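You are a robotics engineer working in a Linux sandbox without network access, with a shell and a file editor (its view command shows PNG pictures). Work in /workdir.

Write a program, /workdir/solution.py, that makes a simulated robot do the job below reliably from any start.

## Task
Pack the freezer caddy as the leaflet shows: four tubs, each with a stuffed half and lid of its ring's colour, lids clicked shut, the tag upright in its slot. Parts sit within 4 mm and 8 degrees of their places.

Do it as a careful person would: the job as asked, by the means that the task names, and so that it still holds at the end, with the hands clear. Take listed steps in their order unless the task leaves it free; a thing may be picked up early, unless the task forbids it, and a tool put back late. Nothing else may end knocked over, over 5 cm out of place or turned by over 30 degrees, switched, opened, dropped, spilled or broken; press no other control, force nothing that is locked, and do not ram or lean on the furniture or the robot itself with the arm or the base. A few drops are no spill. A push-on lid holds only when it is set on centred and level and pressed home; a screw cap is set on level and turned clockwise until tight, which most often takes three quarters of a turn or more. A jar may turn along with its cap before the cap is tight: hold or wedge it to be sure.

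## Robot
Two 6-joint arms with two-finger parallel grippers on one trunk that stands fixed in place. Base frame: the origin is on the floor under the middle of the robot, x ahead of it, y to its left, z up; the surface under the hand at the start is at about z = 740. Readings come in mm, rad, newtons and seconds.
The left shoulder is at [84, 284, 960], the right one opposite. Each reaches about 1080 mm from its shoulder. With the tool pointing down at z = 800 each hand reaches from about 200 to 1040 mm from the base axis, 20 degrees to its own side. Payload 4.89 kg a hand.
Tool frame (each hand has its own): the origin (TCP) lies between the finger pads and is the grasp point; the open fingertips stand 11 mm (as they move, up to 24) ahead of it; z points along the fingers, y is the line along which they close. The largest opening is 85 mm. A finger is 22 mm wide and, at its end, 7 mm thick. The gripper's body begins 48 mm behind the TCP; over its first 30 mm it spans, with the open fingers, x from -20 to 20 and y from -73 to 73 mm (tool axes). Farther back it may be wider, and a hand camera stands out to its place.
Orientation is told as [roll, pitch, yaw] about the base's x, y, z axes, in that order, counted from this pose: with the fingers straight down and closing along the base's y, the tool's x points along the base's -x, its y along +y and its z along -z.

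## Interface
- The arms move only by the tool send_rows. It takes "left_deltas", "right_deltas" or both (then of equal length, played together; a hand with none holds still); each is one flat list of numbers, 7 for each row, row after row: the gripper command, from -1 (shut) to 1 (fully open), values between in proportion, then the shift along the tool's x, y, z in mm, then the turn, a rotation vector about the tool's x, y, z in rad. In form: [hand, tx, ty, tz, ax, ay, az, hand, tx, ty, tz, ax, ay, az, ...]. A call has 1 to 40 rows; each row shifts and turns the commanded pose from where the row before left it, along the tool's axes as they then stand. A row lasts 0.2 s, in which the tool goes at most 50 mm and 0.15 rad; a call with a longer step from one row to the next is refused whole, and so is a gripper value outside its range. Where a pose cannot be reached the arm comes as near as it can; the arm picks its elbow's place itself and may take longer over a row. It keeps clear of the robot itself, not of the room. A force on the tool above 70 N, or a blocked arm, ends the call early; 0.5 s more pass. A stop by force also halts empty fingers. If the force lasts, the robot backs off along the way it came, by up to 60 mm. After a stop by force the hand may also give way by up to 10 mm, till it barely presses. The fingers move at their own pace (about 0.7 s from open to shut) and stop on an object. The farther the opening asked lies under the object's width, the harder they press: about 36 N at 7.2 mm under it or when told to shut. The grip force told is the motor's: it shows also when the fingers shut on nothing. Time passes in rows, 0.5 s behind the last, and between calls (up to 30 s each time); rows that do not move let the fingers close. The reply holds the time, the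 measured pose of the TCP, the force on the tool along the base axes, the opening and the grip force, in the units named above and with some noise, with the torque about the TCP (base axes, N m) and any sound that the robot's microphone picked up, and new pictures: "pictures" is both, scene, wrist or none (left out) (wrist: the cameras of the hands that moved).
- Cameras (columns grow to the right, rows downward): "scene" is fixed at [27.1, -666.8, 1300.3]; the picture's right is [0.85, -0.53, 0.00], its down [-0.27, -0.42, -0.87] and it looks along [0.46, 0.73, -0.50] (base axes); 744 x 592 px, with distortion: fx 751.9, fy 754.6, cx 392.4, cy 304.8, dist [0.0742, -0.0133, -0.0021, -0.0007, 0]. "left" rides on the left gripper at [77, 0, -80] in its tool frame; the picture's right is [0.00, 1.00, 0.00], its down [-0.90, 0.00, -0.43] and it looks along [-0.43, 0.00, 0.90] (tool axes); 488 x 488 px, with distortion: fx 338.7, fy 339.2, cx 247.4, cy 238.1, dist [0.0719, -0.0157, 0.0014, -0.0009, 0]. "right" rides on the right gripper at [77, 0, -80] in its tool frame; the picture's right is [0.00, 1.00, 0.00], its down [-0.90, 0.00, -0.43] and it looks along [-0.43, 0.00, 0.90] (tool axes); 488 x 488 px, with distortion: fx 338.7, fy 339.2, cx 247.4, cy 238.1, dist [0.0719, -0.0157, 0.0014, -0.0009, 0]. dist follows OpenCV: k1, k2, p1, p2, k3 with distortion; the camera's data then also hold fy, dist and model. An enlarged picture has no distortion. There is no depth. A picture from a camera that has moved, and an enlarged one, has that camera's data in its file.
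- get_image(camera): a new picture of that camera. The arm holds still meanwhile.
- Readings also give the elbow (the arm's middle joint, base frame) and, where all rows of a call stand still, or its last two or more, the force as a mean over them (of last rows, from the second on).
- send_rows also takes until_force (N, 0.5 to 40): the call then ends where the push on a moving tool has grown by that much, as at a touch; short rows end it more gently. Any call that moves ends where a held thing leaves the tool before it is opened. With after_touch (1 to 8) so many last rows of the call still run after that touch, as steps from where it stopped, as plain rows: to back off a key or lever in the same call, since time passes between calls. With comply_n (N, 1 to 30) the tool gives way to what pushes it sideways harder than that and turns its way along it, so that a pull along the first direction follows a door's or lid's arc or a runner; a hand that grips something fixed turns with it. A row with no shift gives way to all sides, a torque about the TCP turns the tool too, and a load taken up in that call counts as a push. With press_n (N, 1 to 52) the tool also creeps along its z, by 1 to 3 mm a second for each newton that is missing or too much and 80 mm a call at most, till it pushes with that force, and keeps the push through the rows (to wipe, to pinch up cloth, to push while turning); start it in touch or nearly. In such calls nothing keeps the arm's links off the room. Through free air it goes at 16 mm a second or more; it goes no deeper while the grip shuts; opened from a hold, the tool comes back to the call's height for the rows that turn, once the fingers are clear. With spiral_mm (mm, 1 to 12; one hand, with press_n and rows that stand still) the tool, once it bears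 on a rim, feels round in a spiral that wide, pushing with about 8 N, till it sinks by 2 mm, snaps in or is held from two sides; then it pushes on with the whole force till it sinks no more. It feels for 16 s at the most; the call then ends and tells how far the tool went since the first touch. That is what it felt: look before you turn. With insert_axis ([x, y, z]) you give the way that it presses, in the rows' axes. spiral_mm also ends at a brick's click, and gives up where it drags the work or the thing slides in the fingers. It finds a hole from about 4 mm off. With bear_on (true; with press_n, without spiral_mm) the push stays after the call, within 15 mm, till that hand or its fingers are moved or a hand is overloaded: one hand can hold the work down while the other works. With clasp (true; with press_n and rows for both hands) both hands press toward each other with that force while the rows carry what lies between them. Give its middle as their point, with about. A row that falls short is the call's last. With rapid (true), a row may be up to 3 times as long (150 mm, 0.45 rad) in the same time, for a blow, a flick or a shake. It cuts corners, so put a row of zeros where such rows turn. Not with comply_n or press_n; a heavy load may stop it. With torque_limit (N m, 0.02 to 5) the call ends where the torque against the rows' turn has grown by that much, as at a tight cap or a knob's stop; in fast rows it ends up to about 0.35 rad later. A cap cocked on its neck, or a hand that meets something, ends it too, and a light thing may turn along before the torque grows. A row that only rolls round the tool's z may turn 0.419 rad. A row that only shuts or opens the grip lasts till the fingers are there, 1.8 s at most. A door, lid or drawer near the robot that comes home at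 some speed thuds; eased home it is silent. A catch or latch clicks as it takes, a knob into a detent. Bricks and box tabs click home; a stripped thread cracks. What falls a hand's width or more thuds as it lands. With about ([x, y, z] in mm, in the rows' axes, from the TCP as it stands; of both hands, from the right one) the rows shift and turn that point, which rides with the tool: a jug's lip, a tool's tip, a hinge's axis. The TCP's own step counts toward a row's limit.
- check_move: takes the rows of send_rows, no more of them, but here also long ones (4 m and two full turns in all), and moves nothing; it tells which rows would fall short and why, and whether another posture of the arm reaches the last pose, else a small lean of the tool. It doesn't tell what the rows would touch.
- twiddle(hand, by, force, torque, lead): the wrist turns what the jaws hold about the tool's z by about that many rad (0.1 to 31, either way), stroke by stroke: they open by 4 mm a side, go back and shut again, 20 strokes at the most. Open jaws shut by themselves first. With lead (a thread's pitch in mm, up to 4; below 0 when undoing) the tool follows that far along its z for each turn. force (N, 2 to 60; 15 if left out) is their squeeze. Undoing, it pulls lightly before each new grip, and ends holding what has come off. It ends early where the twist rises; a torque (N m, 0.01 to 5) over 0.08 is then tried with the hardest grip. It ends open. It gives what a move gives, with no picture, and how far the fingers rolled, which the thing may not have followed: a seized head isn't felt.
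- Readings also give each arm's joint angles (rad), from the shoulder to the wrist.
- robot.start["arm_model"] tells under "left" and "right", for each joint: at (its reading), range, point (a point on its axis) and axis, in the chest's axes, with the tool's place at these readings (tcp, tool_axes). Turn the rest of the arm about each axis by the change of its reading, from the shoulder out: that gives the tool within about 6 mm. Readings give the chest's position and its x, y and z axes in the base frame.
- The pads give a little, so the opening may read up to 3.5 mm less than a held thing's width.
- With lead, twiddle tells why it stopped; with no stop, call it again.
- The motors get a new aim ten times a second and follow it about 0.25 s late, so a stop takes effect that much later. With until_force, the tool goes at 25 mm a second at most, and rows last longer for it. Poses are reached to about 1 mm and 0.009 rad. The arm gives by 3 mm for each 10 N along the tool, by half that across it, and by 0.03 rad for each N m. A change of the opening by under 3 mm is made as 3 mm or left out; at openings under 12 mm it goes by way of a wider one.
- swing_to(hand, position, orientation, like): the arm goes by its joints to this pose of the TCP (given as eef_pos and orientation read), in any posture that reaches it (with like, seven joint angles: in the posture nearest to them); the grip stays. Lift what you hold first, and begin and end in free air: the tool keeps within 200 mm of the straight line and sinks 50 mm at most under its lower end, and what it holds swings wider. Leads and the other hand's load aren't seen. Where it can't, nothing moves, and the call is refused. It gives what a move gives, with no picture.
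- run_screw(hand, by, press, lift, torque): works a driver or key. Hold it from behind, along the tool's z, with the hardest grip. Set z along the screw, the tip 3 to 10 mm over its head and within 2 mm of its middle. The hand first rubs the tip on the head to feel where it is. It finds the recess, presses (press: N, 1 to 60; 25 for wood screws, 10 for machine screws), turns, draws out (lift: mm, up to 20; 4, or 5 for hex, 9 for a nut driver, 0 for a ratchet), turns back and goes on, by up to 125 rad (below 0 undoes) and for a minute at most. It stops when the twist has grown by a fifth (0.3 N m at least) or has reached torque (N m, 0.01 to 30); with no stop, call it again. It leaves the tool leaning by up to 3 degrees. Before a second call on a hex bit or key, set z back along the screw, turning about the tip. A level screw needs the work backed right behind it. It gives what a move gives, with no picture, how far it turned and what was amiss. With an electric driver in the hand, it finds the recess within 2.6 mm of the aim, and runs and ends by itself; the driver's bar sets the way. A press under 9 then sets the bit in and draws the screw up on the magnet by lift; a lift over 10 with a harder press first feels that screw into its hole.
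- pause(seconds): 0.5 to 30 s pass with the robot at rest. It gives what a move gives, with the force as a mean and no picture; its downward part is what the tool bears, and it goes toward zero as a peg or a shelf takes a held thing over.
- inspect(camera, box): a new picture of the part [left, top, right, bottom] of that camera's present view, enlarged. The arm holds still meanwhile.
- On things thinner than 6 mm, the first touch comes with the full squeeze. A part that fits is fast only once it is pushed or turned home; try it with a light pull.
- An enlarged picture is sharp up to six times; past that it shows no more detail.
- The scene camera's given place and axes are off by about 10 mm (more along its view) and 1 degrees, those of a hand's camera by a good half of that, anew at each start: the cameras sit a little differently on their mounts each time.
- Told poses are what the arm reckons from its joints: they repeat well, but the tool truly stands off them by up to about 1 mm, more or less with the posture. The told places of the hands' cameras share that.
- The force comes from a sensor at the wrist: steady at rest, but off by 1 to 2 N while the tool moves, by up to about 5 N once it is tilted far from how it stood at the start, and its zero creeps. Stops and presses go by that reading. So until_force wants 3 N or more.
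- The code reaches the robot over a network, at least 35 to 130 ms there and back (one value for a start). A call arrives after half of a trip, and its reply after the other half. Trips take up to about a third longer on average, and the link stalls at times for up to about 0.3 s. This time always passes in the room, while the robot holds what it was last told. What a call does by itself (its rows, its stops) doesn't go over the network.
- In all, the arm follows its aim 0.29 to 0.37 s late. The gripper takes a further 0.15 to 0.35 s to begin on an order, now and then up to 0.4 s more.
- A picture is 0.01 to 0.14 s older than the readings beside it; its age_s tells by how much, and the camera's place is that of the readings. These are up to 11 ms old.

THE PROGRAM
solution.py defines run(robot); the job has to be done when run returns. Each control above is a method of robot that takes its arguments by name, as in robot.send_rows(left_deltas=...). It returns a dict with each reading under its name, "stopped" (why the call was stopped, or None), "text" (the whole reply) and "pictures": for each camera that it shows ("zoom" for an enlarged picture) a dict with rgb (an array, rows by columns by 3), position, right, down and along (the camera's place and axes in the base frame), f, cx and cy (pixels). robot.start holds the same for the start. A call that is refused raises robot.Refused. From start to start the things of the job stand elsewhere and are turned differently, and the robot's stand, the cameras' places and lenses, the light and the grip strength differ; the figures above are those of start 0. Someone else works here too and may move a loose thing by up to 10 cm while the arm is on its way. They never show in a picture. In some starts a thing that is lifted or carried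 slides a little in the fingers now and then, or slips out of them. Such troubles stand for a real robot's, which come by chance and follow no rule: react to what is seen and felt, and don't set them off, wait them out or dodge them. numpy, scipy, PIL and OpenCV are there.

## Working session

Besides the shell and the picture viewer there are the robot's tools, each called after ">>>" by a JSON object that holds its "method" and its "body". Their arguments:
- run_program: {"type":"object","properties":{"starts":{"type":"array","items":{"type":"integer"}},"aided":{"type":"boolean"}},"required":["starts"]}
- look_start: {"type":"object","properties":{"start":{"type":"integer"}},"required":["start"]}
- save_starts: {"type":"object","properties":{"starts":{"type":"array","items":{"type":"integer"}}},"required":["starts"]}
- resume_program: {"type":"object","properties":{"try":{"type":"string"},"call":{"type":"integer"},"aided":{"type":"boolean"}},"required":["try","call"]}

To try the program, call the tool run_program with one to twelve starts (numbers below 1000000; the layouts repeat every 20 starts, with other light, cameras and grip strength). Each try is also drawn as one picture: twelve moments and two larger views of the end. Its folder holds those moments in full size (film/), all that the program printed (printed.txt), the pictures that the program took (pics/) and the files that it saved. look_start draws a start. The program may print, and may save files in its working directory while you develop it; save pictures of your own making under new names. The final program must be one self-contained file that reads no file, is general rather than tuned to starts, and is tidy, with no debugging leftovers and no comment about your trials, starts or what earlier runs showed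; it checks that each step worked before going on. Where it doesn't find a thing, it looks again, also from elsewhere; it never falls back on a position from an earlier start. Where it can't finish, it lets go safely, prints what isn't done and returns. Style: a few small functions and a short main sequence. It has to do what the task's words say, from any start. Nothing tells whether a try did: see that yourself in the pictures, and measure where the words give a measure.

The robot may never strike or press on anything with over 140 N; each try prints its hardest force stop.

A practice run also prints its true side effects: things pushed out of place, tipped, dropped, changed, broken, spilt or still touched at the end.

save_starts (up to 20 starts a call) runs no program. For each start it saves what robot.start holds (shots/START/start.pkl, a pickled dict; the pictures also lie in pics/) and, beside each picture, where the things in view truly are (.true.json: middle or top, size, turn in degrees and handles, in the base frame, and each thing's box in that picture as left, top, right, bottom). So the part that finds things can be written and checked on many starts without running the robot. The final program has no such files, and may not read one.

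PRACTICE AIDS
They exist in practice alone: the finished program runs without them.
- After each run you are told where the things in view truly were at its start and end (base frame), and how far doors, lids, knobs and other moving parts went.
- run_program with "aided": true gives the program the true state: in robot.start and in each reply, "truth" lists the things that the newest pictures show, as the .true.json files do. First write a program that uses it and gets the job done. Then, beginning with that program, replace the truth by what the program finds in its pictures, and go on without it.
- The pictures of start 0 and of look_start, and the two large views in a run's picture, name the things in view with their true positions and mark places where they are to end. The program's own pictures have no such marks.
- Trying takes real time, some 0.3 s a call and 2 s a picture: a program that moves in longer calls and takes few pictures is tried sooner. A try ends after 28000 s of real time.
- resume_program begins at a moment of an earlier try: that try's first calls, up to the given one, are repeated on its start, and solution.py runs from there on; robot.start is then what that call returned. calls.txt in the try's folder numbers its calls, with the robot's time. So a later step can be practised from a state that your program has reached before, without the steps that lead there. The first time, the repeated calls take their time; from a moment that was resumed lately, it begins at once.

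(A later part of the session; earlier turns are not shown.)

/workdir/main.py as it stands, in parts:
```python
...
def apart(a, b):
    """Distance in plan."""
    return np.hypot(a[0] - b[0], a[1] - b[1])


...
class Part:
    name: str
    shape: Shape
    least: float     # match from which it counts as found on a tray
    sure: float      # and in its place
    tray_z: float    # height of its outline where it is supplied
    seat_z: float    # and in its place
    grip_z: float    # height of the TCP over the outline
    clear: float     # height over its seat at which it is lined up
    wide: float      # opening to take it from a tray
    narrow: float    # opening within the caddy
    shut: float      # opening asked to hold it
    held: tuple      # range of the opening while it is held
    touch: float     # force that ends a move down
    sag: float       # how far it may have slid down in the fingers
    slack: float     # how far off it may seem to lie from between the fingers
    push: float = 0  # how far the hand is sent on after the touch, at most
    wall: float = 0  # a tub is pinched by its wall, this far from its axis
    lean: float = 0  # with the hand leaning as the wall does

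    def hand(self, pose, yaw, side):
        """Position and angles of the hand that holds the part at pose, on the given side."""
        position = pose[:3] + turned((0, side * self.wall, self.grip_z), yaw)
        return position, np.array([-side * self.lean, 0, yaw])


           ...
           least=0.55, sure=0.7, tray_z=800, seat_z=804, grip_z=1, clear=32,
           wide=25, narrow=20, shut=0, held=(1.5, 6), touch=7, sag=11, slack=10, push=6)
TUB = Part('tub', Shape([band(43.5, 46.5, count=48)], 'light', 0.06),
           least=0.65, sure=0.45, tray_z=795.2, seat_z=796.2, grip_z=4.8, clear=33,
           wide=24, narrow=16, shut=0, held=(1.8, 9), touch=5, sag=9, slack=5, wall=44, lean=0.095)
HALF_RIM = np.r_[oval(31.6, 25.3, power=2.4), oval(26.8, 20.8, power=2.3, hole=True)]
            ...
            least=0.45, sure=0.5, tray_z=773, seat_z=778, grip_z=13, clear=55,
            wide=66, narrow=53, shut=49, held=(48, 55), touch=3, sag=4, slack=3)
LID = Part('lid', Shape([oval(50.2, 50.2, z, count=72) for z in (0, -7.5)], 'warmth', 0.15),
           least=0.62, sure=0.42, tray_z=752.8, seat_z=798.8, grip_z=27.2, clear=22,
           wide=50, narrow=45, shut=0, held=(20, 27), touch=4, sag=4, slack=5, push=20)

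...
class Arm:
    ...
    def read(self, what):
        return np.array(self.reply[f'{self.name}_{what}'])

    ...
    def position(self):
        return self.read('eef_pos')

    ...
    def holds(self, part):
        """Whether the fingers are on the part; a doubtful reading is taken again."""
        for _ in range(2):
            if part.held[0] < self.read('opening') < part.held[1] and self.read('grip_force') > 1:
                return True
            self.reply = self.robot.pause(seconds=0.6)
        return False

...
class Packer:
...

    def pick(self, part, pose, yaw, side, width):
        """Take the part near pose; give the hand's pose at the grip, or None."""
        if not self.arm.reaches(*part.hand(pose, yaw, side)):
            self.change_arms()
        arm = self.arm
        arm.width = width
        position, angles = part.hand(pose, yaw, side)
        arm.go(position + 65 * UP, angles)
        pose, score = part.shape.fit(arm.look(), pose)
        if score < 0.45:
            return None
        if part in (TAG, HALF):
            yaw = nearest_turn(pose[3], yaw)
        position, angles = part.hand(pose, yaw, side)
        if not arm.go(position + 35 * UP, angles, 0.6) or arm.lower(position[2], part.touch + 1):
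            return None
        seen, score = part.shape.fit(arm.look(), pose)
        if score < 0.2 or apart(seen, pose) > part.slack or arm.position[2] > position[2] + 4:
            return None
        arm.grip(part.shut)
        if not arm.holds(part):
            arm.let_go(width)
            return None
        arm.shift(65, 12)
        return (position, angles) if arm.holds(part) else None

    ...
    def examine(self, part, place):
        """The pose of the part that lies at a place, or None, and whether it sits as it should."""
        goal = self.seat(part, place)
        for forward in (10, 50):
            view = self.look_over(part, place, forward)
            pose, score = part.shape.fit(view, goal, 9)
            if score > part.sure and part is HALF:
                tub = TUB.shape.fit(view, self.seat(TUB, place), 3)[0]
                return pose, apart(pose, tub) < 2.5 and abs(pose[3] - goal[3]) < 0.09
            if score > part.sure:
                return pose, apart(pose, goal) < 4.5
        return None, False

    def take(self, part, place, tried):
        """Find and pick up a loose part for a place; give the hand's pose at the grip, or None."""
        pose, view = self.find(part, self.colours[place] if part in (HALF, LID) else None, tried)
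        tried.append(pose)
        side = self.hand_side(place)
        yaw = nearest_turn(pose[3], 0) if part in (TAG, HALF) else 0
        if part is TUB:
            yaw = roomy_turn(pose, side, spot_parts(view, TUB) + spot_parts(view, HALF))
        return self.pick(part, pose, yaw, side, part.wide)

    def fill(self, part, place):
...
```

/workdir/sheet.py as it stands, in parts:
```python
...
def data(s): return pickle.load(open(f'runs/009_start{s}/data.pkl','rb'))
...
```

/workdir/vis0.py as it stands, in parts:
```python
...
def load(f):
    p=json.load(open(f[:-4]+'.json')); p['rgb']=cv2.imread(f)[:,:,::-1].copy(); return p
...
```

```bash
cd /workdir && grep -A2 "left the tool" runs/01[2-5]_*/log.txt | cut -c1-230 | sed -E 's/\[[-0-9., ]*\] \[[-0-9., ]*\] e \[[-0-9., ]*\] //' ; grep -rh "left the tool" runs/*/printed.txt | head -3; grep -n "grip<pick" -B0 runs/014_start44/log.txt | cut -c1-60,130-220; head -5 runs/015_start119/calls.txt
```

```text
runs/012_start13/log.txt:r 301.8 grip<pick F [0.1, -0.1, 0.0] op 59.2 0.0 ['stopped in row 2 (right hand): the held thing left the tool; the comma']
runs/012_start13/log.txt-r 302.9 grip<pick F [-0.1, -0.6, 0.0] op 50.8 3.9 
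runs/012_start13/log.txt-r 304.4 rise<pick F [-0.3, -0.2, -1.2] op 50.8 3.0 
--
runs/012_start18/log.txt:l 301.3 grip<pick F [-0.4, -0.2, 1.2] op 50.7 4.0 ['stopped in row 2 (left hand): the held thing left the tool; the comman']
runs/012_start18/log.txt-l 302.4 grip<pick F [-0.3, -0.2, 0.3] op 50.7 3.7 
runs/012_start18/log.txt-l 303.9 rise<pick F [0.3, -0.2, -0.8] op 50.7 4.1 
--
runs/013_start35/log.txt:r 301.5 rise<pick F [-0.2, 0.3, 0.2] op 49.3 0.0 ['stopped in row 4 (right hand): the held thing left the tool; the comma']
runs/013_start35/log.txt->>> Missed the half; looking again.
runs/013_start35/log.txt-r 305.5 rise<find F [-0.4, 0.5, -0.3] op 49.3 0.1 
--
runs/013_start35/log.txt:r 318.0 rise<pick F [-0.7, 0.4, 0.1] op 49.3 0.1 ['stopped in row 4 (right hand): the held thing left the tool; the comma']
runs/013_start35/log.txt->>> Missed the half; looking again.
runs/013_start35/log.txt-r 321.9 rise<find F [0.1, 0.2, -0.1] op 49.3 0.0 
--
runs/013_start37/log.txt:r 408.0 grip<pick F [0.4, -0.4, 0.1] op 50.4 4.5 ['stopped in row 2 (right hand): the held thing left the tool; the comma']
runs/013_start37/log.txt-r 409.1 grip<pick F [0.3, -0.7, 0.4] op 50.8 4.4 
runs/013_start37/log.txt-r 410.6 rise<pick F [0.5, -0.3, -0.6] op 50.4 4.4 
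--
runs/014_start39/log.txt:r 348.6 grip<pick F [-0.5, 0.7, -0.5] op 50.8 3.8 ['stopped in row 2 (right hand): the held thing left the tool; the comma']
runs/014_start39/log.txt-r 349.7 grip<pick F [-0.2, 0.4, -0.5] op 50.8 3.3 
runs/014_start39/log.txt-r 351.8 pick<pick F [0.3, -0.1, -2.1] op 50.8 3.4 
--
runs/014_start44/log.txt:r 288.5 grip<pick F [-0.3, 0.2, -0.2] op 56.0 1.8 ['stopped in row 2 (right hand): the held thing left the tool; the comma']
runs/014_start44/log.txt-r 289.7 grip<pick F [-0.4, 0.1, -0.6] op 50.0 0.6 
runs/014_start44/log.txt-r 293.1 pick<pick F [0.0, 0.2, -1.3] op 50.0 1.5 
--
runs/015_start108/log.txt:l 228.8 grip<pick F [-0.6, 0.6, -0.5] op 50.3 7.0 ['stopped in row 2 (left hand): the held thing left the tool; the comman']
runs/015_start108/log.txt-l 229.8 grip<pick F [-0.6, 0.4, 0.4] op 49.9 6.9 
runs/015_start108/log.txt-l 231.9 pick<take F [0.0, 0.1, -1.2] op 49.9 6.9 
--
runs/015_start112/log.txt:l 235.9 grip<pick F [-1.2, -0.5, 1.3] op 59.2 0.0 ['stopped in row 2 (left hand): the held thing left the tool; the comman']
runs/015_start112/log.txt-l 237.0 grip<pick F [-1.3, -0.6, 1.6] op 50.6 3.7 
runs/015_start112/log.txt-l 239.1 pick<take F [-0.8, 0.0, -0.9] op 50.6 3.1 
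--
runs/015_start114/log.txt:r 293.4 grip<pick F [0.4, 0.0, 1.3] op 51.2 3.9 ['stopped in row 2 (right hand): the held thing left the tool; the comma']
runs/015_start114/log.txt-r 294.5 grip<pick F [0.2, -0.1, 1.4] op 50.8 3.2 
runs/015_start114/log.txt-r 296.6 pick<take F [-0.6, 0.0, -0.9] op 50.8 2.7 
--
runs/015_start119/log.txt:l 247.6 grip<pick F [0.0, -0.3, 0.1] op 51.5 2.0 ['stopped in row 2 (left hand): the held thing left the tool; the comman']
runs/015_start119/log.txt-l 248.8 grip<pick F [-0.4, -0.3, 0.0] op 50.1 1.9 
runs/015_start119/log.txt-l 251.0 pick<take F [0.2, 0.1, -1.9] op 50.1 2.5 
r  142.9 [379.3, -114.6, 779.6] err [-0.7 -0.6 -0.4] [-0.003, 0.003, -0.084] F [0.2, 0.5, 0.3] T [-0.08, 0.04, 0.02] op 55.7 1.7 stopped in row 3 (right hand): the held thing left the tool; the commanded pose is now the measured one ['stopped in row 3 (right hand): the held thing left the tool; the commanded pose is now the measured one']
r  248.3 [484.2, -125.1, 866.6] err [ -0.5  -0.4 -13.4] [-0.007, 0.002, 0.0] F [0.0, -0.1, 0.0] T [0.0, 0.0, 0.01] op 0.0 24.0 stopped in row 3 (right hand): the held thing left the tool; the commanded pose is now the measured one ['stopped in row 3 (right hand): the held thing left the tool; the commanded pose is now the measured one']
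r  221.8 [483.0, -124.9, 866.9] err [ -1.    0.1 -13.1] [0.0, 0.004, 0.004] F [-0.1, 0.3, -0.6] T [-0.05, 0.01, -0.01] op 0.0 31.0 ['stopped in row 3 (right hand): the held thing left the tool; the commanded pose is now the']
29:r 62.8 grip<pick [334.1, -275.7, 800.7] [-0.006, 0.0, 0.0
--
65:l 103.3 grip<pick [394.3, 430.2, 800.1] [-0.094, -0.002, 
--
96:l 134.9 grip<pick [408.6, 219.3, 799.7] [0.093, -0.002, -
--
120:l 164.5 grip<pick [527.6, -71.4, 801.5] [0.101, -0.002, 
--
148:l 194.6 grip<pick [513.9, 443.7, 799.7] [-0.098, -0.007,
--
152:l 199.8 grip<pick [513.8, 443.2, 844.7] [-0.097, -0.002,
--
172:l 215.9 grip<pick [537.6, 318.9, 799.9] [-0.089, 0.0, -0
--
201:l 249.2 grip<pick [514.3, 360.9, 799.6] [0.096, -0.009, 
--
226:r 288.5 grip<pick [288.2, 390.6, 786.6] [0.002, 0.002, 0n row 2 (right hand): the held thing left the tool; the comma']
227:r 289.7 grip<pick [288.2, 390.6, 786.6] [0.002, 0.002, 0
--
251:r 324.3 grip<pick [326.0, -202.6, 787.2] [-0.002, -0.006
--
281:l 364.9 grip<pick [307.3, 235.3, 786.4] [-0.007, 0.0, -0
--
306:l 394.9 grip<pick [412.1, 74.6, 792.1] [0.0, 0.004, -1.5
--
336:r 434.1 grip<pick [311.7, -328.1, 785.8] [0.002, 0.007, 
--
360:r 467.7 grip<pick [558.1, -323.7, 780.6] [0.005, 0.003, 
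--
391:r 506.8 grip<pick [430.2, -208.2, 779.6] [-0.002, 0.0, 0
--
420:r 543.7 grip<pick [438.1, -331.2, 779.8] [0.0, 0.003, 0.
--
457:r 590.5 grip<pick [461.0, -234.5, 780.0] [0.0, 0.0, -0.0
--
480:r 617.3 grip<pick [420.4, -34.3, 826.0] [0.0, 0.0, 0.007
1 2.0 s send_rows
2 3.8 s send_rows
3 6.1 s send_rows
4 8.7 s send_rows
5 8.8 s get_image
```

```bash
cd /workdir && sed -n 218,246p runs/014_start44/log.txt | cut -c1-160; cat > v2.py <<'EOF'
import pickle, sys, numpy as np, cv2
from main import *
rows=[]
for d in ['015_start119','014_start44','015_start108']:
    D=pickle.load(open(f'runs/{d}/data.pkl','rb'))
    E=[e for e in D if e['fits'] and e['fits'][0][0]=='half' and not e['tag'].startswith('find')]
    sel=[E[1],E[2],next(e for e in E if e['tag'].startswith('examine'))]
    ex=[i for i,e in enumerate(E) if e['tag'].startswith('examine')]
    sel.append(E[ex[1]-1])
    rows.append(np.hstack([e['pic']['rgb'][60:420,60:440] for e in sel]))
cv2.imwrite('my/v2.png',np.vstack(rows)[...,::-1])
EOF
python3 v2.py
```

```text
l 275.4 find<take [386.3, 353.0, 1120.7] [-0.002, -0.004, 0.007] e [-2.6, -1.1, 0.7] F [-0.4, 0.1, -0.1] op 16.0 0.0 
    FIT 44 find<take half [288.5, 390.7, 773.0] 13.3 d [-1.0, -0.5, 0.0] -1.7 q 0.99
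l 277.7 park<change_arms [489.6, 423.7, 1180.2] [0.0, -0.001, -0.002] e [0.7, -0.4, 0.2] F [-0.4, 0.4, 0.3] op 16.0 0.1 
r 282.7 pick<pick [288.1, 391.2, 850.8] [0.0, 0.001, 0.234] e [-0.4, 0.5, -0.2] F [0.3, 0.0, -0.2] op 66.4 0.1 
    FIT 45 pick<pick half [287.9, 390.9, 773.0] 15.3 d [-0.6, 0.2, 0.0] 2.1 q 1.0
r 284.0 pick<pick [288.3, 390.7, 820.6] [0.002, 0.0, 0.262] e [0.4, -0.2, -0.4] F [0.0, 0.2, -0.1] op 66.4 0.1 
r 286.4 lower<pick [288.4, 390.7, 786.4] [0.002, 0.0, 0.262] e [0.1, 0.0, 0.4] F [-0.4, 0.3, 0.0] op 66.4 0.1 
    FIT 46 pick<pick half [287.8, 390.6, 773.0] 15.6 d [-0.1, -0.3, 0.0] 0.2 q 1.0
r 288.5 grip<pick [288.2, 390.6, 786.6] [0.002, 0.002, 0.262] e [-0.2, -0.1, 0.2] F [-0.3, 0.2, -0.2] op 56.0 1.8 ['stopped in row 2 (right hand): the held thin
r 289.7 grip<pick [288.2, 390.6, 786.6] [0.002, 0.002, 0.262] e [0.0, 0.0, 0.0] F [-0.4, 0.1, -0.6] op 50.0 0.6 
r 293.1 pick<pick [288.2, 390.4, 851.3] [0.002, 0.0, 0.262] e [0.0, -0.2, -0.3] F [0.0, 0.2, -1.3] op 50.0 1.5 
r 294.7 rise<look_over [288.1, 390.3, 904.5] [0.002, 0.0, 0.262] e [-0.1, -0.1, -0.5] F [0.0, 0.2, -1.5] op 50.0 1.1 
r 297.9 look_over<aim [513.6, 138.6, 905.5] [0.002, 0.004, 1.646] e [0.7, -0.2, 0.5] F [-0.3, 0.3, -0.8] op 50.0 1.3 
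    FIT 47 aim<deliver tub [517.1, 83.3, 796.2] 274.3 d [0.0, -0.7, 0.0] 0.0 q 1.0
r 299.4 line_up<deliver [516.9, 83.5, 879.7] [0.0, -0.005, 1.644] e [-0.2, 0.2, -0.3] F [0.2, 0.4, -1.1] op 50.0 0.8 
r 300.6 line_up<deliver [516.9, 83.2, 845.7] [0.002, 0.003, 1.645] e [-0.2, -0.1, -0.3] F [0.0, 0.3, -0.9] op 50.0 1.2 
    FIT 48 line_up<deliver half [516.9, 82.7, 831.7] 273.7 d [-0.2, -0.6, -1.3] -0.6 q 0.99
r 304.1 lower<set_in [517.5, 83.5, 790.4] [0.0, 0.003, 1.645] e [0.6, 0.3, 7.7] F [0.2, 0.3, -1.4] op 49.7 0.7 ['stopped in row 14 (right hand): the force on th
r 305.3 grip<let_go [517.4, 83.5, 790.7] [0.0, 0.003, 1.645] e [-0.1, 0.0, 0.3] F [0.3, 0.3, -0.6] op 53.6 0.1 
r 307.1 let_go<deliver [517.3, 83.5, 815.8] [0.0, 0.003, 1.645] e [-0.1, 0.0, 0.1] F [-0.1, 0.5, -0.4] op 53.6 0.1 
r 308.5 rise<let_go [517.4, 83.4, 855.8] [0.0, 0.003, 1.645] e [0.1, -0.1, 0.0] F [0.2, 0.1, -0.4] op 53.6 0.0 
r 309.8 rise<look_over [517.9, 83.1, 904.8] [0.0, 0.003, 1.645] e [0.5, -0.3, -0.2] F [-0.5, 0.3, -0.7] op 53.6 0.0 
r 311.0 look_over<examine [515.7, 94.3, 905.1] [0.0, 0.003, 1.645] e [-0.6, 0.3, 0.1] F [-0.1, -0.3, -0.4] op 53.6 0.1 
    FIT 49 examine<examine half [517.6, 82.2, 778.0] 274.7 d [0.5, -1.8, 0.0] 0.3 q 1.0
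    FIT 49 examine<examine tub [517.4, 83.9, 796.2] 274.3 d [0.4, -0.1, 0.0] 0.0 q 0.97
r 314.8 find<take [387.8, -305.8, 1118.8] [0.0, 0.005, 0.001] e [0.4, -0.9, -1.2] F [-0.1, 0.2, -0.5] op 53.6 0.1 
    FIT 50 find<take half [325.5, -201.3, 773.0] -2.4 d [0.0, 0.7, 0.0] -2.4 q 0.86
r 317.7 pick<pick [326.7, -200.9, 851.4] [0.005, -0.004, -0.04] e [1.2, 0.4, 0.4] F [-0.3, 0.0, 0.3] op 66.8 0.1 
    FIT 51 pick<pick half [325.9, -202.3, 773.0] -1.0 d [0.3, -1.1, 0.0] 1.4 q 1.0Traceback (most recent call last):
  File "/workdir/v2.py", line 7, in <module>
    sel=[E[1],E[2],next(e for e in E if e['tag'].startswith('examine'))]
                   ~~~~^^^^^^^^^^^^^^^^^^^^^^^^^^^^^^^^^^^^^^^^^^^^^^^^
StopIteration
```

View /workdir/my/v2.png

```text
The path /workdir/my/v2.png does not exist. Please provide a valid path.
```

```bash
cd /workdir && cat > v2.py <<'EOF'
import pickle, sys, numpy as np, cv2
from main import *
rows=[]
for d in ['015_start119','014_start44','015_start108']:
    D=pickle.load(open(f'runs/{d}/data.pkl','rb'))
    E=[e for e in D if e['fits'] and e['fits'][0][0]=='half' and not e['tag'].startswith('find')]
    ex=[i for i,e in enumerate(E) if e['tag'].startswith('look_over')]
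    sel=[E[1],E[2],E[ex[0]],E[ex[1]-1]]
    rows.append(np.hstack([e['pic']['rgb'][60:420,60:440] for e in sel]))
cv2.imwrite('my/v2.png',np.vstack(rows)[...,::-1])
EOF
python3 v2.py
```

```text
(no output)
```

View /workdir/my/v2.png

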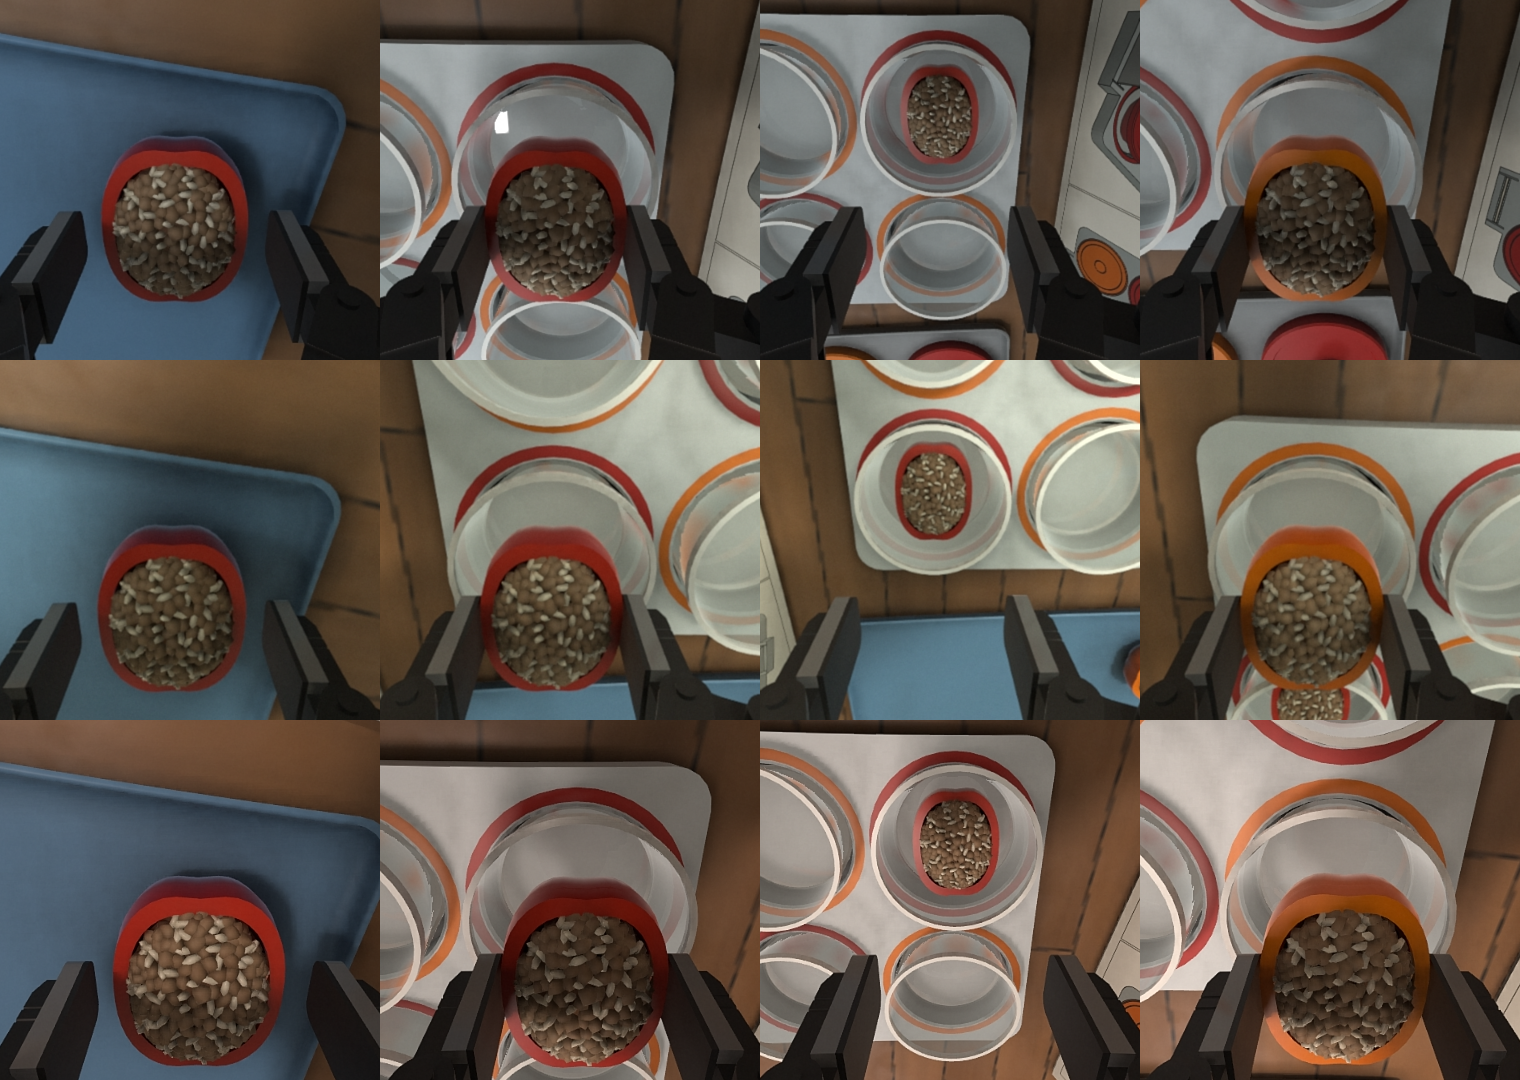

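```bash
cd /workdir && grep -h ">>>" runs/01[2-5]_*/log.txt | sort | uniq -c | sort -rn; grep -n -B6 -A3 "Missed the lid" runs/01[235]_*/log.txt | cut -c1-200 | head -40; cat runs/01[2-5]_*/log.txt | grep -E "find<take" | grep " op " | awk '{print $NF}' | sort | uniq -c | sort -k2 -n | head
```

```text
     32 >>> The caddy is packed.
     13 >>> Missed the tub; looking again.
     10 >>> The tag did not go home; trying again.
      6 >>> The tub is not in its place yet; trying again.
      6 >>> The lid is not in its place yet; trying again.
      6 >>> The half is not in its place yet; trying again.
      6 >>> Missed the lid; looking again.
      6 >>> INJECT unsit tub
      6 >>> INJECT unsit half
      6 >>> INJECT nopress lid
      6 >>> INJECT drop tub
      5 >>> The tag is not in its place yet; trying again.
      5 >>> Missed the half; looking again.
      5 >>> INJECT drop lid
      4 >>> The place for the lid is not where it was; looking again.
      4 >>> INJECT unsit tag
      1 >>> Not done: the lid (well 4).
      1 >>> Not done: the lid (well 1).
      1 >>> Leaving the lid (well 4): the caddy is not to be seen.
      1 >>> Leaving the lid (well 4): no loose lid is to be seen.
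      1 >>> Leaving the lid (well 1): no loose lid is to be seen.
      1 >>> Leaving the lid (well 1): its place is not to be seen.
    265 0.0
    266 0.1
     30 0.2
```

```bash
cd /workdir && python3 - <<'EOF'
s = open('main.py').read()
def rep(a, b):
    global s
    assert s.count(a) == 1, (s.count(a), a)
    s = s.replace(a, b)
rep("""            if part.held[0] < self.read('opening') < part.held[1] and self.read('grip_force') > 1:
""", """            if part.held[0] < self.read('opening') < part.held[1] and self.read('grip_force') > 0.5:
""")
rep("""    def pick(self, part, pose, yaw, side, width):
        \"\"\"Take the part near pose; give the hand's pose at the grip, or None.\"\"\"
""", """    def pick(self, part, pose, yaw, side, width, wary=True):
        \"\"\"Take the part near pose; give the hand's pose at the grip, or None.

        A wary hand does not shut if the part seems to have moved while it came down.
        \"\"\"
""")
rep("""        if score < 0.2 or apart(seen, pose) > part.slack or arm.position[2] > position[2] + 4:
            return None
""", """        moved = score < 0.2 or apart(seen, pose) > part.slack
        if (wary and moved) or arm.position[2] > position[2] + 4:
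            return None
""")
rep("""        tried.append(pose)
        side""", """        new = all(apart(pose, earlier) > 4 for earlier in tried)
        tried.append(pose)
        side""")
rep("""        return self.pick(part, pose, yaw, side, part.wide)
""", """        return self.pick(part, pose, yaw, side, part.wide, wary=new)
""")
rep("""                return pose, apart(pose, tub) < 2.5 and abs(pose[3] - goal[3]) < 0.09
            if score > part.sure:
                return pose, apart(pose, goal) < 4.5
""", """                return pose, apart(pose, tub) < part.within and abs(pose[3] - goal[3]) < 0.09
            if score > part.sure:
                return pose, apart(pose, goal) < part.within
""")
rep("""    push: float = 0""", """    within: float    # how far off it may seem to lie in its place
    push: float = 0""")
rep("touch=7, sag=11, slack=10, push=6)", "touch=7, sag=11, slack=10, within=4, push=6)")
rep("""touch=5, sag=9, slack=5, wall=44, lean=0.095)""", """touch=5, sag=9, slack=5, within=2.4,
           wall=44, lean=0.095)""")
rep("touch=3, sag=4, slack=3)", "touch=3, sag=4, slack=3, within=2.5)")
rep("touch=4, sag=4, slack=5, push=20)", "touch=4, sag=4, slack=5, within=4.5, push=20)")
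open('main.py', 'w').write(s)
EOF
awk 'length > 100 {print FILENAME": "FNR": "length": "$0}' main.py; python3 -c "import main"; cat main.py dbg.py > solution.py
```

```text
(no output)
```

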